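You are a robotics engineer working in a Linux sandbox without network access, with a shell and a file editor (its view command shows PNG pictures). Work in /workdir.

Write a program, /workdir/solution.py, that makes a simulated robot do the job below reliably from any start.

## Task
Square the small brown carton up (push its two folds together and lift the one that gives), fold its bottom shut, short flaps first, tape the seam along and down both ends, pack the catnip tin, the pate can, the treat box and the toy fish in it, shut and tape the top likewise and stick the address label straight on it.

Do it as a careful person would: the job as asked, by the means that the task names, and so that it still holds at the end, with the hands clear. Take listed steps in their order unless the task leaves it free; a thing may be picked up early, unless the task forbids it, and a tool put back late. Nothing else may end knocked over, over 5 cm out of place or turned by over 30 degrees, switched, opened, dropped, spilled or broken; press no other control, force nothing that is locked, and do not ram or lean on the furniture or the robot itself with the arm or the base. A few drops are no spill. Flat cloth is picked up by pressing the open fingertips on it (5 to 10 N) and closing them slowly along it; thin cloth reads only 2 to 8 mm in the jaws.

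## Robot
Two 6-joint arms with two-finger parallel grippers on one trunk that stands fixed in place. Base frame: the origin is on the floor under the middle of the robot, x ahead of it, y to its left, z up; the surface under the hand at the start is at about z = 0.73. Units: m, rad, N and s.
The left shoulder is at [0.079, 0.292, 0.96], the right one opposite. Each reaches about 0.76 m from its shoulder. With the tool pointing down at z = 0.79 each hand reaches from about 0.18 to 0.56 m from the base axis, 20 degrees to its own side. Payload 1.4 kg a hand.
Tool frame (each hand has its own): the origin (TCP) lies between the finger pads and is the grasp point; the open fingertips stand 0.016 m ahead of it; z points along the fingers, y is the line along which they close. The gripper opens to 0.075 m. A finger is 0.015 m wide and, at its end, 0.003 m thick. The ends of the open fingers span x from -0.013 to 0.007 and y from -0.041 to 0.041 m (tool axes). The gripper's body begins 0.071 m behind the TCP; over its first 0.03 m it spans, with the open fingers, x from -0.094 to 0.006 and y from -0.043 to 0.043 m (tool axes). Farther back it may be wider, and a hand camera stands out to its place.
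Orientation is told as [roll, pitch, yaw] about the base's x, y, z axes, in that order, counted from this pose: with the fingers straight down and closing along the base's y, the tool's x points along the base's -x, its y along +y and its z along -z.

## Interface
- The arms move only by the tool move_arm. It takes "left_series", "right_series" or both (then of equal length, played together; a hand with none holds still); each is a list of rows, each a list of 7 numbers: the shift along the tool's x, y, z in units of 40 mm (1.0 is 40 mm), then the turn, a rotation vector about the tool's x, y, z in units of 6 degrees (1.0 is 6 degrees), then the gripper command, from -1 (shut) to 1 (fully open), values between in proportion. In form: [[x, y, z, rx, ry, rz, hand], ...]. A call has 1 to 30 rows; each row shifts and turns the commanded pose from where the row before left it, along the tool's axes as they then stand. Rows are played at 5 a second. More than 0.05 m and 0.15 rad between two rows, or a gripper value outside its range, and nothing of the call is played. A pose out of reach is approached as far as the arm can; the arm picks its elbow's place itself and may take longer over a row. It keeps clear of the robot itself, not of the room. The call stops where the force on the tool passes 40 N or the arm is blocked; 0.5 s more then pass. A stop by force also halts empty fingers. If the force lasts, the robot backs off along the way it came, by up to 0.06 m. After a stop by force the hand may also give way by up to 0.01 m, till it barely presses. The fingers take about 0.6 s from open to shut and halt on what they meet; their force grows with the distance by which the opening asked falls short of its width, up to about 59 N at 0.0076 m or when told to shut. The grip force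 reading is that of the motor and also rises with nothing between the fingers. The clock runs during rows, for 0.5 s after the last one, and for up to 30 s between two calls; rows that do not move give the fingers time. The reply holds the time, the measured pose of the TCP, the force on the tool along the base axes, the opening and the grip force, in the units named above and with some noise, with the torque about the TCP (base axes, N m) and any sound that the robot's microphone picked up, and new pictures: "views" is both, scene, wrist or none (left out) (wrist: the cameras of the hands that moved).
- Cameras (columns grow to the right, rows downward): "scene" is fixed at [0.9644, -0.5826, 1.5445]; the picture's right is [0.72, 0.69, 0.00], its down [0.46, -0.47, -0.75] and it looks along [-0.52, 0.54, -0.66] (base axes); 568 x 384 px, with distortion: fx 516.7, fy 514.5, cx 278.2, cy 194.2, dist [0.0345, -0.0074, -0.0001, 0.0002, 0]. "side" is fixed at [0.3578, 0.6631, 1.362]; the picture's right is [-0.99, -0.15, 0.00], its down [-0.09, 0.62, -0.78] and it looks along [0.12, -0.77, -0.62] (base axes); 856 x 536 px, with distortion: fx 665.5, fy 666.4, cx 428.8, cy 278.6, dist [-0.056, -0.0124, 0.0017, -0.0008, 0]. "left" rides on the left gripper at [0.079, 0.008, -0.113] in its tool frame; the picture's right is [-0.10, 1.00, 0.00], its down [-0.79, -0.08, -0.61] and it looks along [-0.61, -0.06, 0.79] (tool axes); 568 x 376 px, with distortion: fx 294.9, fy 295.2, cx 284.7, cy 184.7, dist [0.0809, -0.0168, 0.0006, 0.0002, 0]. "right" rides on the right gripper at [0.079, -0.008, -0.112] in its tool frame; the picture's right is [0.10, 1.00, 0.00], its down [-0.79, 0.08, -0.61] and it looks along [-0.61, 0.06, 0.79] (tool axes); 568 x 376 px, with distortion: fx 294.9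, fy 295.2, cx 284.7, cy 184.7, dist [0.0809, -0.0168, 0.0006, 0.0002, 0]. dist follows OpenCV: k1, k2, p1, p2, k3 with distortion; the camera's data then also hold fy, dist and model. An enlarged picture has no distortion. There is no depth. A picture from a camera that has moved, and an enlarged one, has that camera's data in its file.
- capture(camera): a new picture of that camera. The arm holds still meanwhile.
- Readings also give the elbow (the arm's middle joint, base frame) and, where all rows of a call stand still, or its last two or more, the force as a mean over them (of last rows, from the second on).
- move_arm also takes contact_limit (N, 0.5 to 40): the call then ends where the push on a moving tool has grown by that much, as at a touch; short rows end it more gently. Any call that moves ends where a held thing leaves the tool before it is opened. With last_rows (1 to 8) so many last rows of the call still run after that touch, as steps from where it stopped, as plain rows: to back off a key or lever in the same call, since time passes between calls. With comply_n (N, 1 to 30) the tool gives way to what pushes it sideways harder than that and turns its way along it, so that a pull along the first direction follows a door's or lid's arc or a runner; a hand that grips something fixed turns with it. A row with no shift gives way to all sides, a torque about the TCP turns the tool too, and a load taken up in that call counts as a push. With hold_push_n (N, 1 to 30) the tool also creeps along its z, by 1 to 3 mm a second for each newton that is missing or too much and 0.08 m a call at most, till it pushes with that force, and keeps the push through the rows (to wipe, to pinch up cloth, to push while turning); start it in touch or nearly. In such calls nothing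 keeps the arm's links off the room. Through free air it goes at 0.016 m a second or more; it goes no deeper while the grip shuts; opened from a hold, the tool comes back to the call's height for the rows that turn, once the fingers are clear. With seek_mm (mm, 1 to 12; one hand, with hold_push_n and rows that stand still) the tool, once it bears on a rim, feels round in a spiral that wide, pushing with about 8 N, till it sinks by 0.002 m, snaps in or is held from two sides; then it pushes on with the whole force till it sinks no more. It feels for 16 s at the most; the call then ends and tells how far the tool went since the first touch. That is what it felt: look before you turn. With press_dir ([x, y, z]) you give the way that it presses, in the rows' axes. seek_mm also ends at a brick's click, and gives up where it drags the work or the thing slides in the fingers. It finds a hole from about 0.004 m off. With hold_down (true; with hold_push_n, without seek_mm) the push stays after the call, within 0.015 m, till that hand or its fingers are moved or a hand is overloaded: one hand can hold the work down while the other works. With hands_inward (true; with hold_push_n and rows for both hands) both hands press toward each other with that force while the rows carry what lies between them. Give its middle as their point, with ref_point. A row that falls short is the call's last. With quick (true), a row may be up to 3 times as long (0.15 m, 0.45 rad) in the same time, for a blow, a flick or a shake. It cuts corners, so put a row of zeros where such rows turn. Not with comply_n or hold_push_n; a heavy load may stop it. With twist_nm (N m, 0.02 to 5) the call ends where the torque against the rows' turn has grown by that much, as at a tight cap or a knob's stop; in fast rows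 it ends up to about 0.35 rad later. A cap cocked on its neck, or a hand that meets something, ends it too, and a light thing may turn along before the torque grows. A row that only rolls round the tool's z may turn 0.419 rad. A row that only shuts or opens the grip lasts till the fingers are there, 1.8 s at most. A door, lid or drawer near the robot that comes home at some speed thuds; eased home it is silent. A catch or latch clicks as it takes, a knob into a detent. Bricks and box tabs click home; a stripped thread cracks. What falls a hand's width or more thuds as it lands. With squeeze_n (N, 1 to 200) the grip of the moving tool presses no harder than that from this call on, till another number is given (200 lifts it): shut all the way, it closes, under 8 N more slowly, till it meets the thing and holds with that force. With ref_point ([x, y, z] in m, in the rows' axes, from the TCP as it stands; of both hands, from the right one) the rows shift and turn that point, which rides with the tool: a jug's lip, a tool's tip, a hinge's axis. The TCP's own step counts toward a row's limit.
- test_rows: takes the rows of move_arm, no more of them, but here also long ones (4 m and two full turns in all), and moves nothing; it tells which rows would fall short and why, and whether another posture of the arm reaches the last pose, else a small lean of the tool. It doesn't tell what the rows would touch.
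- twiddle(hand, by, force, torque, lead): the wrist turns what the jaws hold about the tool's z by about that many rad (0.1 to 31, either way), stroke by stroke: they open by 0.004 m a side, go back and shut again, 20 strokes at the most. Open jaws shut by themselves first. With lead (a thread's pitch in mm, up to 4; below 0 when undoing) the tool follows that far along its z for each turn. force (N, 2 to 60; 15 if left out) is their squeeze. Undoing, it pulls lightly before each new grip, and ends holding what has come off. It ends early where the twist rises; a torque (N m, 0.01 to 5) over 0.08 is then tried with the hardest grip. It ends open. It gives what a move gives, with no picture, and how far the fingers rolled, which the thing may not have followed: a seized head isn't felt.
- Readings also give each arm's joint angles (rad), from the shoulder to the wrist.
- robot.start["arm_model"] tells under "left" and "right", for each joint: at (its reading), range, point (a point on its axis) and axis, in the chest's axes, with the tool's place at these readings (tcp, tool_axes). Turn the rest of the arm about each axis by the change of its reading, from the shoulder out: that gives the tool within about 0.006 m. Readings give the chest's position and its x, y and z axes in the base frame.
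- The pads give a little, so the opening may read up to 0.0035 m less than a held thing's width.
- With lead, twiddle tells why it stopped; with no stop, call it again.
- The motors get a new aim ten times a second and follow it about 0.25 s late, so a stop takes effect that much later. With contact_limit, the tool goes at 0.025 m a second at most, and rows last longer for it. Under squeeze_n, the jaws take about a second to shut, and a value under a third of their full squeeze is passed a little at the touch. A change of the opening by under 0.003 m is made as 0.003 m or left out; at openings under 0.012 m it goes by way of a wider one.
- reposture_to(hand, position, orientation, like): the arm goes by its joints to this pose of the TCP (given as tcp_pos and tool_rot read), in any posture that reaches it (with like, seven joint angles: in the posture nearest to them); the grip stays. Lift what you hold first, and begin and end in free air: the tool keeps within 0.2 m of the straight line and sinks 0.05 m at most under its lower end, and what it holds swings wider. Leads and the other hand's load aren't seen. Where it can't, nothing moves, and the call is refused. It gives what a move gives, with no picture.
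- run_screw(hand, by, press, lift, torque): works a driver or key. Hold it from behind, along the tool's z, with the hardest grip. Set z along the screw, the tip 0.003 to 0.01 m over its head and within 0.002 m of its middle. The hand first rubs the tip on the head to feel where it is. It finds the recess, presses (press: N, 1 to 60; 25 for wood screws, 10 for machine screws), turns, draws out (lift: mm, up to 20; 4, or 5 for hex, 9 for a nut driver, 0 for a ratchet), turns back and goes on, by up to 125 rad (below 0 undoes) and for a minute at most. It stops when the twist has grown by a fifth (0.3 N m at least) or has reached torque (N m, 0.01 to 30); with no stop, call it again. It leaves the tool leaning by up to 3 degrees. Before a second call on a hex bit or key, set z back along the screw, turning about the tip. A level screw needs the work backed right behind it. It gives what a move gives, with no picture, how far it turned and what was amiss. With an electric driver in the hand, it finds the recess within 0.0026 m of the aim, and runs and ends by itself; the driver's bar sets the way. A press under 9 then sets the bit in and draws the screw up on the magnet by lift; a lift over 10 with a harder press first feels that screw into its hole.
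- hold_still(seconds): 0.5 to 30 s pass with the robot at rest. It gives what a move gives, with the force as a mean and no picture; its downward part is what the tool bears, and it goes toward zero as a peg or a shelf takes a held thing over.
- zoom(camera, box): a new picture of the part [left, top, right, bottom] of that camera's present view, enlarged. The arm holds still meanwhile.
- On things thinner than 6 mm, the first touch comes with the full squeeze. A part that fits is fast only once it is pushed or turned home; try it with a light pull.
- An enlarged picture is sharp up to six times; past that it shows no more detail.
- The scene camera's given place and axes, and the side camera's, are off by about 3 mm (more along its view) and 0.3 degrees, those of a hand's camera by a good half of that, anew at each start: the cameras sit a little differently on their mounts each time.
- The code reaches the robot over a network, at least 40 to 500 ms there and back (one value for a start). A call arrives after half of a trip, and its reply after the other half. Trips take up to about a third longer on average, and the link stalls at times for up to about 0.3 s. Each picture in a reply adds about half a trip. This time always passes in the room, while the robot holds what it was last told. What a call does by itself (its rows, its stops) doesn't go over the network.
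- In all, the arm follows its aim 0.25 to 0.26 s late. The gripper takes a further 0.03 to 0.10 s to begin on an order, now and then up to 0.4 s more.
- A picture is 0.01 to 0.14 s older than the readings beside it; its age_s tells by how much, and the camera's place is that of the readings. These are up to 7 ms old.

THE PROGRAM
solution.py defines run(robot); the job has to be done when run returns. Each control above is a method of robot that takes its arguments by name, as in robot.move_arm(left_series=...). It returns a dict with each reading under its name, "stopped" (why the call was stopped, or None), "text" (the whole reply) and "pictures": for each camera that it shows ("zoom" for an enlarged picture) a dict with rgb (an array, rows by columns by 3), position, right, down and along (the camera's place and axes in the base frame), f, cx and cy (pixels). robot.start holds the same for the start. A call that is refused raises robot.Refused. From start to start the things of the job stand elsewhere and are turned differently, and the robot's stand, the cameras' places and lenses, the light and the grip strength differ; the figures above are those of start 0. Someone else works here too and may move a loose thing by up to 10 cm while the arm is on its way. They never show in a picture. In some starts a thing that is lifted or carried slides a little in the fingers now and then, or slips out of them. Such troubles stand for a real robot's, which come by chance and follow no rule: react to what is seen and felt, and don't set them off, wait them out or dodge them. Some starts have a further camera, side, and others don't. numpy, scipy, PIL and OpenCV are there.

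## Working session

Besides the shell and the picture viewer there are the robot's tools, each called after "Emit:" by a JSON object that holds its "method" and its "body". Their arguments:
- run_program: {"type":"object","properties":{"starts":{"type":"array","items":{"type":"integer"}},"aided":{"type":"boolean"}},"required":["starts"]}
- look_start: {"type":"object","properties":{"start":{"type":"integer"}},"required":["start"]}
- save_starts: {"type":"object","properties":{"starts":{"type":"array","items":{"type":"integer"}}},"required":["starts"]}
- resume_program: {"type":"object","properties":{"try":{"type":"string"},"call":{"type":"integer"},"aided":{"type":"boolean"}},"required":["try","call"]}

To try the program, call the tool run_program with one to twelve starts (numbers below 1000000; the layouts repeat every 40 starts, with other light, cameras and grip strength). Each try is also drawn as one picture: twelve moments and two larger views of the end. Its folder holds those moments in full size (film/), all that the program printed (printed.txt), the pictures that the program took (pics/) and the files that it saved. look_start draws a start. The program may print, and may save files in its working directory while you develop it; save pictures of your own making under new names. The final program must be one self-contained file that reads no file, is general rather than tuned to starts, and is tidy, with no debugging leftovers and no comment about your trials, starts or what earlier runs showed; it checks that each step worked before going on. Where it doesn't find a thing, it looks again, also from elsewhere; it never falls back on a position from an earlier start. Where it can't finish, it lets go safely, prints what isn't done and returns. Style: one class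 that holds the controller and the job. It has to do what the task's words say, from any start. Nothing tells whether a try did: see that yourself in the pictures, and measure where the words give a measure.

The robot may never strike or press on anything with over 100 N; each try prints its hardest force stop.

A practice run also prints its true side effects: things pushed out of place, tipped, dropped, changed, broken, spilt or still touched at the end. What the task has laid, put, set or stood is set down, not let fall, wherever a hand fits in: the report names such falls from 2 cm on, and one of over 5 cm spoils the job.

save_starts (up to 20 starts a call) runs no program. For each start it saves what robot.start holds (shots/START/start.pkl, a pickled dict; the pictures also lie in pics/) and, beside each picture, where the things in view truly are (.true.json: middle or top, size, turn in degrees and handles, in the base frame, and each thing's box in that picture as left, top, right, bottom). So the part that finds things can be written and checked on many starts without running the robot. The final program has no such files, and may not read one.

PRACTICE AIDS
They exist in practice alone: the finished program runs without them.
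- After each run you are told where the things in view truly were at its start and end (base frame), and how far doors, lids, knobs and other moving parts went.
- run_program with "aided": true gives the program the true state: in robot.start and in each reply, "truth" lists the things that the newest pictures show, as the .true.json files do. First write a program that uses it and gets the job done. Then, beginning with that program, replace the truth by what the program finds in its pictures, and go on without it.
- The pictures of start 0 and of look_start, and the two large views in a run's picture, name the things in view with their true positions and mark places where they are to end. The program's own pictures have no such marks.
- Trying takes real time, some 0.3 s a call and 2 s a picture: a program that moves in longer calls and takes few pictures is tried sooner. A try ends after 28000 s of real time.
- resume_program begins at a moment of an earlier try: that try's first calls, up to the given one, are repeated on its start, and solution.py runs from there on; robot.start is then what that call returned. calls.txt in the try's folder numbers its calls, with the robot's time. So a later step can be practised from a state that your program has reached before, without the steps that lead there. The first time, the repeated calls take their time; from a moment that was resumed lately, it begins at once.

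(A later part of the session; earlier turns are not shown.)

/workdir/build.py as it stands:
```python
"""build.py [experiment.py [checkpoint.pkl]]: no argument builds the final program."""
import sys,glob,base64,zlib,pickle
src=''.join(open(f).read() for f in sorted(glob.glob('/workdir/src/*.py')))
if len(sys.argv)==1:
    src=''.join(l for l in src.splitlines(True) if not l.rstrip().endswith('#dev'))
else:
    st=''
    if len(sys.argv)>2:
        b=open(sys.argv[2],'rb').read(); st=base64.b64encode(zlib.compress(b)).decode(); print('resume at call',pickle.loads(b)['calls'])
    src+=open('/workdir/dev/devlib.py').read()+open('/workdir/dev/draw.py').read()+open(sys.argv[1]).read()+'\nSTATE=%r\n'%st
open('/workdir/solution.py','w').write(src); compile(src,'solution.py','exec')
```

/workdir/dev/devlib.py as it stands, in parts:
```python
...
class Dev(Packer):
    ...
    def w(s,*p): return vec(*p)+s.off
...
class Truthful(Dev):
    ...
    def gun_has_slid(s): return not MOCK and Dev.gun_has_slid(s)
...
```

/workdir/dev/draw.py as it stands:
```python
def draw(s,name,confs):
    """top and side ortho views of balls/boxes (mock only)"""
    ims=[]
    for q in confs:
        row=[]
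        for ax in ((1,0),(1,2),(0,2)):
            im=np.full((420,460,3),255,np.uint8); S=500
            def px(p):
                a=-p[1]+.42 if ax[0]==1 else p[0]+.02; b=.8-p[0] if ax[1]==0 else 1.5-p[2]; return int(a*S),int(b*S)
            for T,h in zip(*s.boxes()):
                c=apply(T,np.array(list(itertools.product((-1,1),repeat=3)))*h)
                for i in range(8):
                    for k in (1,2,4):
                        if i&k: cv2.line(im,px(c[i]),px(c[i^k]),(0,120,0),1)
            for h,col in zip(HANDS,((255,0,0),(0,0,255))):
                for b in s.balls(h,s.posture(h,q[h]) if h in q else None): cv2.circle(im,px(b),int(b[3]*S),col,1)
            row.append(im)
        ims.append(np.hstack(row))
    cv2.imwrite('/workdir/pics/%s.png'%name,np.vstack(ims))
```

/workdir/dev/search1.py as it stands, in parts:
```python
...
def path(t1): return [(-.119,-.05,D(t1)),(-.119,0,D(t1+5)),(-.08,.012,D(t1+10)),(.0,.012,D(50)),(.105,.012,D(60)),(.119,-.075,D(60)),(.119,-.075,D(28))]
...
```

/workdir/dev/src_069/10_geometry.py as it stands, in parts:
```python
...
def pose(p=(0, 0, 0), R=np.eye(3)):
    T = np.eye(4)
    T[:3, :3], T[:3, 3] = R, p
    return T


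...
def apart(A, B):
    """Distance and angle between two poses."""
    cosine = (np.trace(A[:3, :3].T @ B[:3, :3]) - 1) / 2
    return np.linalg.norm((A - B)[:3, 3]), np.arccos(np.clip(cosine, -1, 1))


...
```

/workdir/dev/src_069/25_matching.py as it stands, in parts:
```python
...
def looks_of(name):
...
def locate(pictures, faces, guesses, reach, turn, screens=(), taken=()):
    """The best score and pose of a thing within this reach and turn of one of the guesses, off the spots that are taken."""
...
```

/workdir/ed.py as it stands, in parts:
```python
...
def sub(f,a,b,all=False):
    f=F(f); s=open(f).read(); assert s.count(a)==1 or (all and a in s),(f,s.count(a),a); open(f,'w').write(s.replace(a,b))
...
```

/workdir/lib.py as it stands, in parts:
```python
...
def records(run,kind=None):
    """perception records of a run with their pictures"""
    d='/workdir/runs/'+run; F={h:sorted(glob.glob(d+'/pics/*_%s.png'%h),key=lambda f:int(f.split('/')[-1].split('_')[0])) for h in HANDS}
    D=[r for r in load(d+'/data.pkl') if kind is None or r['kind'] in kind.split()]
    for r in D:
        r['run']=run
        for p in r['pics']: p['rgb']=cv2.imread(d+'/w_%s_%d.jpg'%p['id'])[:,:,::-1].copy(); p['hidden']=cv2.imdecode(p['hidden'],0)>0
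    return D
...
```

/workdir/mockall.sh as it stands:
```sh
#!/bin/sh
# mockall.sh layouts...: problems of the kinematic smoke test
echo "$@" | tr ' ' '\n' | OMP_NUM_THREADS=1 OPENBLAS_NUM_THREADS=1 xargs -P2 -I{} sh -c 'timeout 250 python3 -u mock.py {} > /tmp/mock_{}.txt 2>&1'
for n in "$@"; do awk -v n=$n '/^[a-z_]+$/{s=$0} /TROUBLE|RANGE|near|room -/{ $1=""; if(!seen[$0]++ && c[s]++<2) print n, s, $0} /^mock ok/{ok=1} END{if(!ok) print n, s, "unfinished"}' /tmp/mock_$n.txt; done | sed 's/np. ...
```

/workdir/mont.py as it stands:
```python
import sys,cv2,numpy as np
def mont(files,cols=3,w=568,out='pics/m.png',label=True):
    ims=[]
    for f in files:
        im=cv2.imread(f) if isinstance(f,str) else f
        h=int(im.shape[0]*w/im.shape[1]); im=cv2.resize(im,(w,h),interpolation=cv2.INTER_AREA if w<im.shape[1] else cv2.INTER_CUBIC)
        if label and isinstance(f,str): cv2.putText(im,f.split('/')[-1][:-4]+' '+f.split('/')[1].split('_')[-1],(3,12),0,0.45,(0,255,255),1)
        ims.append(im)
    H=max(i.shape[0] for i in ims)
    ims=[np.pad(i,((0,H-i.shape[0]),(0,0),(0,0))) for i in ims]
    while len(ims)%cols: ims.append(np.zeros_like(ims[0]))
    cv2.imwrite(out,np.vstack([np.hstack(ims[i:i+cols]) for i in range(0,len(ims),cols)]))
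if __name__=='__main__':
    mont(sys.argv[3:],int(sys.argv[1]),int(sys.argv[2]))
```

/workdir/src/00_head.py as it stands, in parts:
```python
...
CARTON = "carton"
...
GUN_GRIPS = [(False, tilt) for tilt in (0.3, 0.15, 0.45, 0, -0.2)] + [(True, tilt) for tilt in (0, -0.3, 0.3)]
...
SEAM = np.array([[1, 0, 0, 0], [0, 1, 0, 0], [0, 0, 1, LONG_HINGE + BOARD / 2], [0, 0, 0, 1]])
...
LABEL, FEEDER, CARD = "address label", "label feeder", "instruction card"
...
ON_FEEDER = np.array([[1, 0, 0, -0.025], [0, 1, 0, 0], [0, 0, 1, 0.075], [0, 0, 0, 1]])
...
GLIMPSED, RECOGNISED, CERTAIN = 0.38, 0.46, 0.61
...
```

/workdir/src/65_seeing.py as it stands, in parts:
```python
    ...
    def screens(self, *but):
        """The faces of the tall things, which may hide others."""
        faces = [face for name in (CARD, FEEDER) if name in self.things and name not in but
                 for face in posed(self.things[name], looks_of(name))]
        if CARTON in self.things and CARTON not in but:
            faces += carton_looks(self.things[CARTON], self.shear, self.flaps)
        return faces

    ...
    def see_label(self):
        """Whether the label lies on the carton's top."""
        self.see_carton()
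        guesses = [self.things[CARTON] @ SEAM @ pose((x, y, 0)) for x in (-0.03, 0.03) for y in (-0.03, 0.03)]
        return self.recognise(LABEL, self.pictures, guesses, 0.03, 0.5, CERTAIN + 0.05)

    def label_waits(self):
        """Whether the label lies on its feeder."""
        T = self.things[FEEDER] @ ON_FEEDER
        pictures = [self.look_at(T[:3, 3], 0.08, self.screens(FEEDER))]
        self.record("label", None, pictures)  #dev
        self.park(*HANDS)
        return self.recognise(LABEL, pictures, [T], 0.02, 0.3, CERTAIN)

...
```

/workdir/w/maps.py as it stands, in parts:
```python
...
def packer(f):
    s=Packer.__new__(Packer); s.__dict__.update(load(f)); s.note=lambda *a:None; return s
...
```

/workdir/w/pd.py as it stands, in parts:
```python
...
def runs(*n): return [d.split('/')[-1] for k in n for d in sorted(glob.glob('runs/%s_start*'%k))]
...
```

```bash
cd /workdir && cat lib.py | head -80; cat dev/devlib.py | sed -n 1,200p
```

```text
import glob,pickle,os,sys
exec(''.join(open(f).read() for f in sorted(glob.glob('/workdir/src/*.py'))))
from mont import mont
np.set_printoptions(precision=3,suppress=True,linewidth=220)
Trouble=RuntimeError
def load(f): return pickle.load(open(f,'rb'))
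def plane_view(p,origin,u,v,size,res,tick=0.01):
    """picture of the plane origin+a*u+b*v (a right, b up), with tick marks"""
    a=np.arange(size[0],size[1],res); b=np.arange(size[3],size[2],-res)
    P=vec(*origin)+a[None,:,None]*vec(*u)+b[:,None,None]*vec(*v); uv=project(p,P).astype(np.float32)
    im=cv2.remap(p['rgb'][:,:,::-1].copy(),uv[...,0],uv[...,1],cv2.INTER_CUBIC)
    if tick:
        for i in np.arange(np.ceil(size[0]/tick),size[1]/tick):
            for j in np.arange(np.ceil(size[2]/tick),size[3]/tick):
                c=(int(round((i*tick-size[0])/res)),int(round((size[3]-j*tick)/res))); cv2.circle(im,c,1 if (i%5 or j%5) else 3,(255,0,0),-1)
                if i%5==0 and j%5==0: cv2.putText(im,'%d,%d'%(round(i*tick*1000),round(j*tick*1000)),(c[0]+3,c[1]-3),0,.4,(255,255,255),1)
    return im
def loadpng(f):
    import json
    p=json.load(open(f[:-4]+'.json')); p['rgb']=cv2.imread(f)[:,:,::-1].copy(); p['pose']=stated_pose(p); return p
def records(run,kind=None):
    """perception records of a run with their pictures"""
    d='/workdir/runs/'+run; F={h:sorted(glob.glob(d+'/pics/*_%s.png'%h),key=lambda f:int(f.split('/')[-1].split('_')[0])) for h in HANDS}
    D=[r for r in load(d+'/data.pkl') if kind is None or r['kind'] in kind.split()]
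    for r in D:
        r['run']=run
        for p in r['pics']: p['rgb']=cv2.imread(d+'/w_%s_%d.jpg'%p['id'])[:,:,::-1].copy(); p['hidden']=cv2.imdecode(p['hidden'],0)>0
    return D
def drawn(p,sets,at=None,r=90,size=360):
    """crop round `at` with sets of faces drawn"""
    c=project(p,np.vstack([f[0] for f in sets[0]]).mean(0) if at is None else at); k=size/(2*r); M=np.array([[k,0,size/2-k*c[0]],[0,k,size/2-k*c[1]]])
    im=p['rgb'][:,:,::-1].copy(); im[p['hidden']]//=2; im=cv2.warpAffine(im,M,(size,size),flags=cv2.INTER_CUBIC)
    for faces,col in zip(sets,((255,0,255),(0,255,0),(255,255,0))):
        if not faces: continue
        P=probes(faces,.006)[0]
        for uv in project(p,P[~covered(p['pose'][:3,3],P,faces)]): cv2.circle(im,tuple(np.clip(M@np.r_[uv,1],-9,999).round().astype(int)),0,col,-1)
    return im


import pickle, base64, zlib, traceback
np.set_printoptions(precision=3, suppress=True, linewidth=220)
import os; MOCK=os.getcwd().startswith('/tmp/mock')
PATIENCE=7; Trouble=RuntimeError; NOISE=float(os.environ.get("NOISE",0)); RNG=np.random.default_rng(int(os.environ.get("SEED",0))+sum(map(ord,os.getcwd())))
DATA=[]; QUIET=False
class Tap:
    """Counts calls, logs them, keeps the newest truth."""
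    def __init__(s, robot): s.r=robot; s.start=robot.start; s.Refused=robot.Refused; s.n=0; s.truth={}; s.log=[]; s.owner=None; s.t=0; s.shots=dict.fromkeys(HANDS,0); s.cartons={}
    def __getattr__(s, name):
        def f(**k):
            r=getattr(s.r,name)(**k); s.n+=1; s.t=r.get('time',s.t)
            if r.get('pictures'):
                for t in r.get('truth') or []: s.truth[t['name']]=dict(t,call=s.n)
                for h in HANDS: s.shots[h]+=h in r['pictures']
                C={t['name'].replace('small brown carton','').strip():t for t in r.get('truth') or []}
                if sum(k.endswith(('flap','wall')) for k in C)>=4: s.cartons,s.carton_call=C,s.n
            o=s.owner
            if 'time' in r: s.log.append(dict(n=s.n,r={a:b for a,b in r.items() if a not in('pictures','truth')},cmd=dict(o.command),goal=dict(o.goal),drift=dict(o.drift),moved=[h for h in HANDS if h+'_series' in k]))
            odd=[l for l in r.get('text','').split('\n') if not l.startswith(('time','stops so far','left_','right_','chest','left joints allow','right joints allow','heard: rip')) and 'of its own' not in l and l.strip()]
            if odd and name!='capture': o.note('TEXT',' | '.join(odd)[:400])
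            return r
        return f
class Dev(Packer):
    def __init__(s, robot):
        s.out=open('notes.txt','w'); tap=Tap(robot); tap.owner=s
        if STATE:
            s.__dict__.update(pickle.loads(zlib.decompress(base64.b64decode(STATE)))); s.robot=tap; tap.n=s.calls; s.reply=s.reply if MOCK else robot.start
        else: Packer.__init__(s,tap)
    def note(s,*a):
        a=[[round(float(y),2) if isinstance(y,float) else y for y in x] if isinstance(x,(list,tuple)) else x for x in a]
        print('[%d %.0fs]'%(s.robot.n,s.robot.t),*[round(float(x),4) if isinstance(x,float) else x for x in a],file=s.out,flush=True)
        if MOCK and a and isinstance(a[0],str) and a[0] in('near','RANGE','pick','travel','TROUBLE'): print(' ',s.robot.n,*a)
    def mark(s,name):
        s.reply=s.robot.hold_still(seconds=0.5); s.calls=s.robot.n
        d={k:v for k,v in s.__dict__.items() if k not in('robot','out')}; d['pictures']=[]; d['lens']={h:{k:v for k,v in p.items() if k not in('rgb','layers')} for h,p in s.lens.items()}
        pickle.dump(d,open('ck_%s.pkl'%name,'wb'))
    def w(s,*p): return vec(*p)+s.off
    def record(s,kind,arg,pics):
        meta=[dict({k:v for k,v in p.items() if k not in('rgb','layers')},hidden=cv2.imencode('.png',p['hidden'].astype(np.uint8))[1]) for p in pics]
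        for p in pics: cv2.imwrite('w_%s_%d.jpg'%p['id'],p['rgb'][:,:,::-1],[cv2.IMWRITE_JPEG_QUALITY,96,cv2.IMWRITE_JPEG_SAMPLING_FACTOR,cv2.IMWRITE_JPEG_SAMPLING_FACTOR_444])
        DATA.append(dict(kind=kind,arg=arg,pics=meta,n=s.robot.n,state=pickle.loads(pickle.dumps({k:getattr(s,k,None) for k in('things','shear','flaps','carried','front','side','end','step','mount')})),here={h:s.here(h) for h in HANDS}))
    def snap(s,name,at=None,size=0.5,cams=('scene','side')):
        cams=[c for c in (cams if len(cams)>1 else ('side','scene')) if c in s.robot.start['pictures']][:len(cams)]
        for c in cams:
            if at is None: p=s.robot.capture(camera=c)['pictures'][c]
            else:
                if not hasattr(s,'fixed'): s.fixed={}
                if c not in s.fixed:
                    p=s.robot.capture(camera=c)['pictures'][c]; s.fixed[c]=dict(p,pose=stated_pose(p),rgb=None,shape=p['rgb'].shape)
                p=s.fixed[c]; u,v=project(p,vec(*at)); H,W=p['shape'][:2]; r=min(W/2,p['f']*size/2/np.linalg.norm(p['pose'][:3,3]-at))
                u=np.clip(u,r,W-r); v=np.clip(v,r*H/W,H-r*H/W)
                p=s.robot.zoom(camera=c,box=[int(u-r),int(v-r*H/W),int(u+r),int(v+r*H/W)])['pictures']['zoom']
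            cv2.imwrite('s%04d_%s_%s.jpg'%(s.robot.n,name,c),p['rgb'][:,:,::-1])
        s.tell(name,len(cams))
    def tell(s,name,back=2):
        T={k:t for k,t in s.robot.truth.items() if t['call']>s.robot.n-back}; o=[]
        for k,t in sorted(T.items()):
            k=k.replace('small brown carton','').strip()
            if 'now' in t: o.append('%s=%.0f'%(''.join(x[0] for x in k.split()[:2]),t['now']))
            elif k in getattr(s,'watch',('','red tape gun')) or k not in('','red tape gun','inside','catnip tin','pate can','treat box','toy fish','address label','label feeder'): o.append('%s%s y%s t%s'%(k,t.get('centre'),t.get('yaw'),t.get('tilt')))
        s.note('SNAP',name,' '.join(o))
    def jaws(s,h): return .05 if MOCK else Packer.jaws(s,h)
    def here(s,h): return s.aim(h) if MOCK else Packer.here(s,h)
    def troubled(s,c):
        s.note('TROUBLE',c,' < '.join(x.split()[-1] for x in re.findall(r'line \d+, in \w+',traceback.format_exc())[::-1])); s.snap('trouble',(.45,.05,.85),.8,('scene',))
        s.troubles=getattr(s,'troubles',0)+('not where it was' not in c and 'not in the hand' not in c)
        if s.troubles>=PATIENCE: raise KeyError('too much trouble')
    def send(s,tracks,*a,**o):
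        W={}
        for h in tracks:
            q=min(tracks[h],key=joint_margin)
            if joint_margin(q)<0: s.note('RANGE',h,q.round(2))
        if MOCK and hasattr(s,'solids'):
            for i in range(len(next(iter(tracks.values())))):
                A={h:s.balls(h,tracks[h][i] if h in tracks else None) for h in HANDS}
                W['arms']=min(W.get('arms',1),gap_between(*A.values()))
                for h in tracks:
                    for k,b in s.solids.items():
                        if k!='carton': W[h+' '+k]=min(W.get(h+' '+k,1),ball_gaps(A[h][12:HAND_BALLS] if k=='table' or k in GRIPPED or s.label_hold else A[h],stacked(b)).min())
            W={k:round(v*1000) for k,v in W.items() if v<.001}
            if W: s.note('near',W)
        Packer.send(s,tracks,*a,**o)
    def keep(s,name,p): pickle.dump(p,open('p_%s.pkl'%name,'wb')); return p
    def err(s,name,*hands):
        for h in hands:
            A,B=s.here(h),s.aim(h); s.note(name,h,'tip',apply(A,TIP*Z),'err mm',((apply(A,TIP*Z)-apply(B,TIP*Z))*1000).round(1),'deg',np.degrees(rotvec(A[:3,:3]@B[:3,:3].T)).round(1),'F',s.reply[h+'_contact_force'],'open',s.reply[h+'_opening'])
def run(robot):
    s=Truthful(robot)
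    try: experiment(s)
    except Exception:
        s.note('FAIL',' < '.join(re.findall(r'line \d+, in \w+',traceback.format_exc())[::-1]),traceback.format_exc().strip().split('\n')[-1]); s.err('end',*HANDS); s.snap('end',(.45,.05,.85),.8)
        if MOCK: print(traceback.format_exc()[-900:])
    s.note('END'); pickle.dump(s.robot.log,open('log.pkl','wb')); pickle.dump(DATA,open('data.pkl','wb'))
def truths(s,since,key=None):
    get=lambda:{k.replace('small brown carton','').strip():t for k,t in s.robot.truth.items() if t['call']>since}
    if (key not in get()) if key else sum(k.endswith(('flap','wall')) for k in get())<4: s.robot.capture(camera='scene')
    return get()
def carton_truth(s,T):
    th=[t['now'] if k!='back wall' else 180-t['now'] for k,t in T.items() if k.endswith('wall')]; th=np.radians(th[0] if th else 90); c,n,t=np.cos(th),np.sin(th),.00175
    W=dict(front=vec(0,0,0),left=vec(.105-.075*c+t*n,.075*n+t*(1+c),0),right=vec(-.105-.075*c-t*n,.075*n+t*(1-c),0),back=vec(-.15*c,.15*n+2*t,0)); m=sum(W.values())/4; P=[];Q=[]
    for k,e in T.items():
        a=(k or 'front wall').split()
        if a[-1]=='wall': P.append(W[a[0]]-m); Q.append(e['centre'])
        if a[-1]=='flap': P.append(W[a[0]]-m+Z*(1 if a[1]=='top' else -1)*(.0507 if a[0] in('front','back') else .047)); Q.append(e['pivot'])
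    P,Q=np.array(P),np.array(Q); R=Rotation.align_vectors(Q-Q.mean(0),P-P.mean(0))[0].as_matrix()
    K=pose(s.w(*(Q.mean(0)-R@P.mean(0))),R); A={k.replace('small brown carton ',''):t for k,t in s.robot.truth.items()}
    F=np.radians([[A.get('%s %s flap'%(a,e),{}).get('now',0) for a in ('front','left','back','right')] for e in ('top','bottom')])
    if s.end=='bottom': K,F=K@pose(R=rot(np.pi*Y)),F[::-1,[0,3,2,1]]
    else: th=np.pi-th; F[1]=np.pi/2
    old=s.things.get(CARTON,pose(R=np.stack([-Y,Z,-X],1)))
    if (K[2,1]<0 if th<.3 else np.trace(K[:3,:2].T@old[:3,:2])<0): K,F=K@level(0,0,0,np.pi),np.roll(F,2,axis=1)
    return K,th,F
def thing_truth(s,name,t):
    yaw=np.radians(t['yaw'])
    if name==GUN: return level(*s.w(*t['handles'][0]),yaw)
    if name==FEEDER: return level(*s.w(*t['centre']),yaw+np.pi/2)@inverse(ON_FEEDER)
    old=yaw_of(s.things[name]) if name in s.things else 0
    return level(*s.w(*t['centre'][:2],t['foot_top_z'][0]),old if name in ROUND else yaw if name==FISH else old+wrap(yaw+np.pi/2-old,np.pi))
KEY={GUN:'red tape gun',FEEDER:LABEL}
class Truthful(Dev):
    """perception drives; in aided runs it is compared with the truth and overruled where it is far off"""
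    def attempt(s,f,*a):
        n=s.robot.n
        if MOCK: return None
        if 'truth' not in s.robot.start: return f(s,*a) and None
        try: f(s,*a)
        except Trouble as e: s.note('BAD',str(e))
        return n
    def check(s,name,n):
        if n is None: return
        k=KEY.get(name,name); T=truths(s,n,k)
        if k not in T: return s.note('no truth',name)
        G=thing_truth(s,name,T[k]); P=s.things.get(name,np.eye(4)); d,a=apart(G,P); bad=d>.006 or a>.1
        for r in DATA:
            if r['n']>n: r.setdefault('truth',{}).setdefault(name,G)
        if bad or d>.003 or a>.04: s.note('BAD' if bad else 'off',name,((P-G)[:3,3]*1000).round(),round(np.degrees(a),1),'tilt',T[k]['tilt'])
        if bad:
            s.remember(name,G)
            if name==FEEDER: s.remember(LABEL,G@ON_FEEDER)
    def check_carton(s,n):
        if n is None: return
        if not MOCK and s.robot.carton_call<getattr(s,'touched',0): return s.note('no truth')
        K,th,F=carton_truth(s,truths(s,n) if MOCK else s.robot.cartons); P=s.things.get(CARTON,np.eye(4)); d,a=apart(K,P); e=max(d/.006,a/.05,abs(th-s.shear)/.09,abs(F-s.flaps)[0].max()/.14*(K[2,2]>.5))
        for r in DATA:
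            if r['n']>n: r.setdefault('truth',{}).setdefault(CARTON,(K,th,F))
        if e>.5: s.note('BAD' if e>1 else 'off','carton',K[:3,3],'yaw %.0f up %.2f shear %.0f'%(np.degrees(yaw_of(K)),K[2,2],np.degrees(th)),np.degrees(F).round().astype(int).ravel())
        if e>1: s.shear,s.flaps=th,F; s.remember(CARTON,K)
        s.carton_seen=True
    def park(s,*hands):
        if MOCK or 'truth' not in s.robot.start: return Dev.park(s,*hands)
        for h in hands:
            if not MOCK and 'truth' in s.robot.start and CARTON in s.things and np.linalg.norm(s.aim(h)[:3,3]-s.things[CARTON][:3,3])<.33 and s.step>1:
                s.touched=s.robot.n-4; s.robot.capture(camera='scene')
            Dev.park(s,h)
    def survey(s):
        s.end='bottom'; s.off=np.zeros(3)
        if MOCK:
            s.turn_joints(left=PARKED,right=PARKED*MIRROR[RIGHT]); s.opening={h:0. for h in HANDS}; s.lens={h:s.look(h) for h in HANDS}; n=0; L=s.robot.start['layout']; s.front,s.side=L['front'],L['side']; s.remember(CARD,L['card']); s.solids['table']=[(pose((s.front+.415,s.side-.725,MAT-.02)),vec(.44,.735,.02))]
        else: n=s.attempt(Dev.survey)
        if n is None: return
        if not MOCK: s.off=np.median([s.things[k][:3,3]-s.robot.truth[k]['centre'] for k in SIZE if k in s.things],0)*(1,1,0); s.note('offset',s.off,s.grid_shift)
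        for name in (FEEDER,GUN,*SIZE): s.check(name,n)
        s.gun_home=s.things[GUN]; s.check_carton(n)
    def see(s,name,hand): s.check(name,s.attempt(Dev.see,name,hand))
    def find(s,name,near):
        if s.gun_home is None: return Dev.find(s,name,near)
        s.check(name,s.attempt(Dev.find,name,near))
    def see_carton(s):
        if not s.carton_seen:
            if MOCK: s.park(*[h for h in HANDS if h not in s.carried])
            s.check_carton(s.attempt(Dev.see_carton))
        s.carton_seen=True; return True
    def gun_has_slid(s): return not MOCK and Dev.gun_has_slid(s)
    def see_tape(s):
        return MOCK or Dev.see_tape(s) or 'truth' in s.robot.start and s.robot.truth['small brown carton front %s flap'%s.end]['now']>85 and not s.note('BAD tape')
    def label_waits(s): return not s.label_laid if MOCK else Dev.label_waits(s)
    def see_label(s):
        if MOCK: s.see_carton(); return s.things[LABEL][2,3]>.82
        return Dev.see_label(s)
```

```bash
cd /workdir && cat > w/q1.py <<'E'
from w.pd import *
for run in runs(*sys.argv[1:]):
    if not os.path.exists('runs/%s/data.pkl'%run): continue
    R=records(run,'label carton'); out=[]
    idx=[i for i,r in enumerate(R) if r['kind']=='label']
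    if not idx: continue
    for r in R[idx[0]-1:]:
        s=packer(r)
        if r['kind']=='label':
            T=s.things[FEEDER]@ON_FEEDER; o=[]
            for reach,turn in ((.02,.3),(.006,.1)):
                sc,P=locate(r['pics'],looks_of(LABEL),[T],reach,turn,s.screens(LABEL)); o.append('%.2f@%.0f/%.0f'%(sc,1000*apart(T,P)[0],np.degrees(apart(T,P)[1])))
            out.append('L:'+','.join(o))
        else:
            g=[s.things[CARTON] @ SEAM @ pose((x, y, 0)) for x in (-0.03, 0.03) for y in (-0.03, 0.03)]
            sc,P=locate(r['pics'],looks_of(LABEL),g,.03,.5,s.screens(LABEL)); out.append('C:%.2f'%sc)
    print(run,*out,flush=True)
E
./r w/q1.py 067 068 069
```

```text
067_start111 C:0.48 L:0.88@1/0,0.88@1/0 C:0.54 C:0.46 L:0.86@2/0,0.86@2/0 C:0.47 L:0.86@2/0,0.86@2/0 C:0.57 C:0.37 L:0.87@1/0,0.87@2/0 C:0.47 L:0.87@2/0,0.87@1/0 C:0.58 C:0.51 L:0.88@1/0,0.88@1/0 C:0.47 L:0.87@2/0,0.86@1/0 C:0.55 C:0.70 C:0.73
067_start12 C:0.29 L:0.86@2/0,0.86@2/0 C:0.39 C:0.87 C:0.87
067_start14 C:0.18 L:0.90@3/1,0.90@3/1 C:0.42 C:0.91 C:0.90
067_start16 C:0.21 L:0.74@2/0,0.74@2/0 C:0.19 C:0.78 C:0.81
067_start18 C:0.45 L:0.83@2/0,0.83@2/0 C:0.42 C:0.76 C:0.75
067_start19 C:0.42 L:0.83@1/0,0.84@1/0 C:0.42 C:0.89 C:0.88
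067_start5 C:0.32 L:0.87@4/0,0.87@4/0 C:0.40 C:0.78 C:0.82
067_start95 C:0.33 L:0.79@2/1,0.79@1/1 C:0.27 C:0.87 C:0.87
069_start24 C:0.45 L:0.82@1/1,0.82@1/0 C:0.25 C:0.89 C:0.89
069_start30 C:0.35 L:0.81@2/0,0.82@2/0 C:0.32 C:0.90 C:0.91
069_start32 C:0.33 L:0.81@1/0,0.81@1/0 C:0.41 C:0.81 C:0.80
069_start34 C:0.34 L:0.87@2/1,0.86@2/1 C:0.26 C:0.90 C:0.92
069_start36 C:0.37 L:0.81@1/0,0.81@1/0 C:0.23 C:0.88 C:0.89
069_start37 C:0.38 L:0.87@0/1,0.87@1/0 C:0.33 C:0.89 C:0.87
069_start38 C:0.40 L:0.81@1/0,0.81@0/0 C:0.43 C:0.78 C:0.85
069_start60 C:0.34 L:0.81@2/1,0.80@3/2 C:0.36 C:0.65 L:0.69@31/1,0.15@12/5 C:0.63 L:0.68@31/1,0.14@9/7 C:0.70 C:0.69
069_start63 C:0.53 L:0.86@3/0,0.86@3/0 C:0.62 C:0.76 C:0.72
```

```bash
cd /workdir && cat > /tmp/e.py <<'E'
from ed import *
sub('65','guesses, 0.03, 0.5, CERTAIN + 0.05)','guesses, 0.03, 0.5, CERTAIN)')
sub('65','[T], 0.02, 0.3, CERTAIN)','[T], 0.006, 0.1)')
E
./r /tmp/e.py; cat src/00_head.py; cat dev/f1.py
```

```text
"""Erect, tape, pack, close and label a small carton with two soft arms.

All places are in a frame fixed to the grid of the cutting mat; it is square to the base frame and
within a few millimetres of it. The grid also calibrates the arms and the cameras.
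"""
import contextlib
import itertools
import re

import cv2
import numpy as np
from scipy.optimize import least_squares, nnls
from scipy.spatial.distance import cdist
from scipy.spatial.transform import Rotation

LEFT, RIGHT = HANDS = ("left", "right")
SIGN = {LEFT: 1.0, RIGHT: -1.0}
OTHER = {LEFT: RIGHT, RIGHT: LEFT}
X, Y, Z = np.eye(3)
DOWN = np.diag([-1.0, 1.0, -1.0])

# Arm. The joints are azimuth, shoulder, elbow, wrist pitch, wrist yaw and roll.
UPPER_ARM, FOREARM, FOREARM_BEND, WRIST = 0.264, 0.25224, 0.24017, 0.074
WRIST_TO_TCP = np.array([0.0439, 0.0, 0.1663])
JOINT_LOW = np.array([-2.5, -1.53, 0.38, -1.5, -1.53, -2.05])
JOINT_HIGH = np.array([2.5, 2.05, 3.05, 1.53, 1.53, 2.05])
JOINT_REACH = np.array([0.5, 0.5, 0.4, 0.27, 0.2, 0.12])
MIRROR = {LEFT: np.ones(6), RIGHT: np.array([-1.0, 1, 1, 1, -1, -1])}
PARKED = np.array([0.32, -0.21, 1.32, 1.33, -0.89, -1.84])  # out of the way, with the camera on the work
EASY_MARGIN, EASY_GAP = 0.2, 0.02
STIFFNESS = np.array([80.0, 80.0, 80.0, 10.0, 10.0, 10.0])
FRICTION = np.array([0.0058, 0.005, 0.0025, 0.0095, 0.012, 0.011])  # rad of lag with no load
FRICTION_PER_NM = np.array([0.002, 0.0019, 0.0023, 0.006, 0.005, 0.005])
SAG = np.array([0.0, -0.0006, 0.0, -0.003, -0.0045, 0.0])
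BACKLASH = np.array([0.0031, 0.0015, 0.0012, 0.0013, 0.0008, 0.0012])
FLEX = np.array([0.0007, 0.0007, 0.0006, 0.008, 0.01, 0.01])
TWIST_LIMIT = 0.15  # the readings follow the arm's base error only up to this change of a joint
TIP, FULL_OPENING = 0.016, 0.075
LINK_RADIUS, LINK_BERTH = 0.042, 0.03
FINGER_BALLS = 0.001 * np.array([
    (-1, 1, 12, 4), (-3, 1, 1, 7), (-2, 4, -18, 8), (-13, 4, -20, 8), (-5, 9, -42, 11), (-26, 8, -47, 11),
    (-7, 19, -66, 14), (-45, 19, -67, 13), (-82, 18, -69, 11)])
BODY_BALLS = 0.001 * np.array([
    (-3, 43, -79, 13), (-3, -43, -79, 13), (-85, 43, -79, 13), (-85, -43, -79, 13), (-8, 0, -83, 15),
    (-80, 0, -92, 19), (-44, 35, -81, 13), (-44, -35, -81, 13),
    (-44, 0, -105, 33), (-44, 0, -138, 32), (-44, 0, -170, 33), (25, 5, -118, 9), (58, 7, -123, 9), (92, 9, -130, 18)])
HAND_BALLS, LINK_BALLS = 2 * len(FINGER_BALLS) + len(BODY_BALLS), 10
STAND = [((0, 0, 0.78), (0.16, 0.45, 0.085)), ((-0.04, 0, 1.2), (0.03, 0.03, 0.35)),  # boxes: middle and half size
         ((0.056, 0.3, 0.9), (0.05, 0.05, 0.13)), ((0.056, -0.3, 0.9), (0.05, 0.05, 0.13))]
SURVEY = np.array([  # postures of the left arm for looking over the bench; the right arm mirrors them
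    (-0.5, 0.7, 1.0, 1.4, 0.3, -0.4), (-0.3, 0.9, 0.6, 1.3, -0.5, -0.4), (-0.1, 0.0, 2.3, 0.3, -0.5, 0.5),
    (-0.2, -0.1, 2.4, 0.2, -0.2, 0.3), (-0.1, 0.5, 1.8, 0.1, -0.7, -0.8), (-0.1, 0.7, 1.4, 1.3, -1.1, -1.6),
    (0.3, 0.7, 1.5, 1.3, -1.0, -1.3), (0.2, 0.7, 1.3, 1.4, -0.4, -1.4), (-0.5, 0.9, 0.9, 1.4, 0.5, 1.5),
    (-0.4, 0.8, 0.9, 1.3, 0.2, 1.8), (-0.7, 0.2, 2.2, 0.6, 0.8, 1.6), (-0.7, 0.0, 2.5, 0.0, 0.5, 1.8)])
LOOKING_RANGE = (-1.0, -0.5, 0.6, 0.2, -1.2, -1.85), (1.0, 1.0, 2.6, 1.35, 1.2, 1.85)

# Bench.
MAT, GRID = 0.732, 0.05
WORK_CENTRE = np.array([0.45, 0.0, 0.85])

# Carton.
CARTON = "carton"
LENGTH, WIDTH, BOARD, FLAP, SLOT = 0.21, 0.15, 0.0035, 0.076, 0.002
LONG_HINGE, SHORT_HINGE = 0.0507, 0.047
FLAT, HALF_OPEN, SQUARE = 0.035, 0.55, np.pi / 2
LONG, SHORT = 0, 1
UPRIGHT, UPTURNED, ON_LONG_WALL, ON_SHORT_WALL = STANCES = range(4)
SPRING_BACK, SETTING = 0.59, 6  # a crease keeps this part of the angle at which it is held for so many seconds
FLAP_SQUEEZE = 25
FOLD_OPENING = {LEFT: 0.0, RIGHT: 0.0093}
FOLD_FORCE = (0.21, 0.35, 0.52, 0.79, 1.05, 1.31, 1.57, 1.83), (18, 15, 12, 9, 7, 6, 5, 4)  # by the walls' angle
# Where the arms like to have the carton for each step: a spot, and headings of its length.
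SQUARING_PLACE = (0.44, 0.03), (-1.57, -1.37, -1.77, -2.0)
CREASING_PLACE = (0.4, 0.0), (1.57, 1.37, 1.77)
TAPING_PLACE = (0.4, 0.05), (0.4, 0.55, 0.28)
PACKING_PLACE = (0.41, -0.02), (-0.9, -0.75, -1.05, -0.55)

# Goods, each in a frame at the middle of its foot with x along its length.
TIN, CAN, BOX, FISH = "catnip tin", "pate can", "treat box", "toy fish"
SIZE = {TIN: (0.048, 0.048, 0.036), CAN: (0.053, 0.053, 0.03), BOX: (0.075, 0.045, 0.032), FISH: (0.074, 0.034, 0.022)}
# Their places along and across the carton leave the short flaps room to be creased. Then come the way that each
# slides up to its neighbour, and the tool's tilt.
STOWAGE = {FISH: (0.053, -0.031, 0, 0.3), BOX: (-0.016, -0.031, 0.013, 0.15),
           TIN: (-0.025, 0.032, 0.003, 0.15), CAN: (0.028, 0.032, -0.011, 0.15)}
PACKING_LEAN, SPREADING = 0.22, (-0.25, -0.55, -0.85, -1.1)
ROUND = TIN, CAN
SOFT_SQUEEZE, HOVER = 10, 0.06

# Tape gun, in a frame at the middle of its handle with x toward the roller and z along the roll's axis.
GUN = "tape gun"
ROLL, ROLLER, ROLLER_RADIUS = np.array([0.13, 0.027, 0]), np.array([0.234, -0.033, 0]), 0.012
GUN_BALANCE, GUN_HEIGHT = np.array([0.108, 0.015, 0]), 0.029
GUN_GRIPS = [(False, tilt) for tilt in (0.3, 0.15, 0.45, 0, -0.2)] + [(True, tilt) for tilt in (0, -0.3, 0.3)]
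GUN_BALLS = 0.001 * np.array([(-45, 0, 0, 17), (-15, 0, 0, 17), (110, 7, 0, 34), (150, 7, 0, 34), (110, 47, 0, 34),
                              (150, 47, 0, 34), (195, -5, 0, 28), (232, -25, 14, 20), (232, -25, -14, 20)])

# The seam's frame lies on the middle of the closed end. The roller's way is counted from there.
SEAM = np.array([[1, 0, 0, 0], [0, 1, 0, 0], [0, 0, 1, LONG_HINGE + BOARD / 2], [0, 0, 0, 1]])
SEAM_END = LENGTH / 2 + BOARD
HANDOVER, CORNER, TAPE_RUN = -0.05, SEAM_END + ROLLER_RADIUS * SQUARE / 2, 0.177
ROUND_CORNER = np.array([-0.03, -0.02, -0.008, 0.008, 0.02, 0.028, 0.04])  # stations, and the roller's forces there
ROLLER_PRESS, ROLLER_DRIVE = (5.5, 4.5, 1, 0.3, 2.5, 5.5, 5.5), (0, 0, 0.5, 1.5, 1.5, 1, 0.5)

LABEL, FEEDER, CARD = "address label", "label feeder", "instruction card"
WEIGHT = {TIN: 0.3, CAN: 0.8, BOX: 0.4, FISH: 0.1, GUN: 4.0, LABEL: 0.0}
LABEL_ASIDE, LABEL_DRAW, LABEL_HOLDS = 0.03, 0.045, ((0.043, 0), (0.015, 0), (-0.012, 0))
HELD_BALLS = {GUN: GUN_BALLS, LABEL: np.array([(x, y, -0.01 - x / 3, 0.02) for x in (0, 0.04) for y in (-0.02, 0.02)])}
GRIPPED = {GUN: 0.022, LABEL: 0.0, **{name: size[1] for name, size in SIZE.items()}}
PARTS = {  # boxes that cover a thing: middle and half size
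    **{name: [((0, 0, size[2] / 2), np.divide(size, 2))] for name, size in SIZE.items()},
    GUN: [((0.005, 0, 0), (0.065, 0.011, 0.015)), (ROLL, (0.053, 0.053, 0.029)), ((0.218, -0.015, 0), (0.033, 0.03, 0.029))],
    LABEL: [((0, 0, 0), (0.057, 0.038, 0.001))],
    FEEDER: [((0, 0, 0.037), (0.059, 0.06, 0.037))],
    CARD: [((0.015 + 0.03 * step, 0, 0.03 + 0.06 * step), (0.015, 0.21, 0.03)) for step in range(5)]}
ON_FEEDER = np.array([[1, 0, 0, -0.025], [0, 1, 0, 0], [0, 0, 1, 0.075], [0, 0, 0, 1]])

# Pictures. Colours are ranges of hue and saturation and a least value, once the mat has been given its usual tint.
DIRECTIONS, MAT_TINT = 12, np.array([0.72, 1.0, 0.885])
GLIMPSED, RECOGNISED, CERTAIN = 0.38, 0.46, 0.61
COLOURS = {"board": ((15, 70), (0.15, 0.9), 0), "tape": ((18, 45), (0.52, 1), 0),
           "red": ((-15, 15), (0.4, 1), 0), "orange": ((12, 30), (0.5, 1), 0),
           "cyan": ((173, 200), (0.4, 1), 0), "purple": ((205, 340), (0.1, 1), 0),
           "green": ((55, 142), (0.12, 1), 0), "steel": ((0, 360), (0, 0.2), 60),
           "white": ((0, 360), (0, 0.2), 130), "slate": ((0, 360), (0, 0.22), 0)}
def experiment(s):
    import time; t0=time.time()
    s.watch=(); s.step=getattr(s,'step',0)
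    while s.step<min(len(s.steps()),LAST):
        f=s.steps()[s.step][1]; n=f.__name__
        if n=='turn_over': s.end='top'; s.carton_seen=not MOCK
        if MOCK: print(n)
        f(); s.step+=1; s.mark('%d'%s.step); s.note('DONE',n,'real %.0f cpu %.0f'%(time.time()-t0,time.process_time()))
    s.watch=('address label','','red tape gun'); s.snap('done',s.things[CARTON][:3,3],.4)
LAST=99
def noisy(name,mean,sd):
    f=getattr(Packer,name)
    def g(s,*a):
        r=f(s,*a)
        if MOCK and NOISE:
            e=NOISE*RNG.normal(mean,sd); K=s.things[CARTON]; M=level(*(K[:2,3]+e[:2]/1000),0,np.radians(e[2]))@pose(-K[:3,3]*(1,1,0))
            for k in [n for n in SIZE if s.is_packed(n)]+[CARTON]: s.remember(k,M@s.things[k])
        return r
    setattr(Dev,name,g)
for a in (('drag_flat',(0,0,0),(9,10,4)),('push_folds',(0,-22,0),(5,7,2)),('tip_up',(-10,0,-2),(6,6,3)),('shift_carton',(0,0,0),(5,5,2)),('slide_carton',(0,0,0),(5,5,2)),('roll_over',(-5,0,0),(5,5,3)),
          ('fold_pair',(6,0,-1),(4,4,2)),('crease',(5,0,0),(3,3,2)),('spread_pair',(5,0,0),(4,4,2))): noisy(*a)
```

```bash
cd /workdir
python3 build.py dev/f1.py && NOISE=1 sh mockall.sh 28 4 2>&1 | tail -12; cp -r src dev/src_070
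```

```text
28 tape_end  travel left room -0.006019923397358368
28 tape_end  travel left room -0.007086564460429892
28 stick_label  near {'arms': 0}
4 tape_end  travel left room -0.0038879923630334434
4 tape_end  travel left room -0.002757711639697208
4 stick_label  near {'arms': 0}
```

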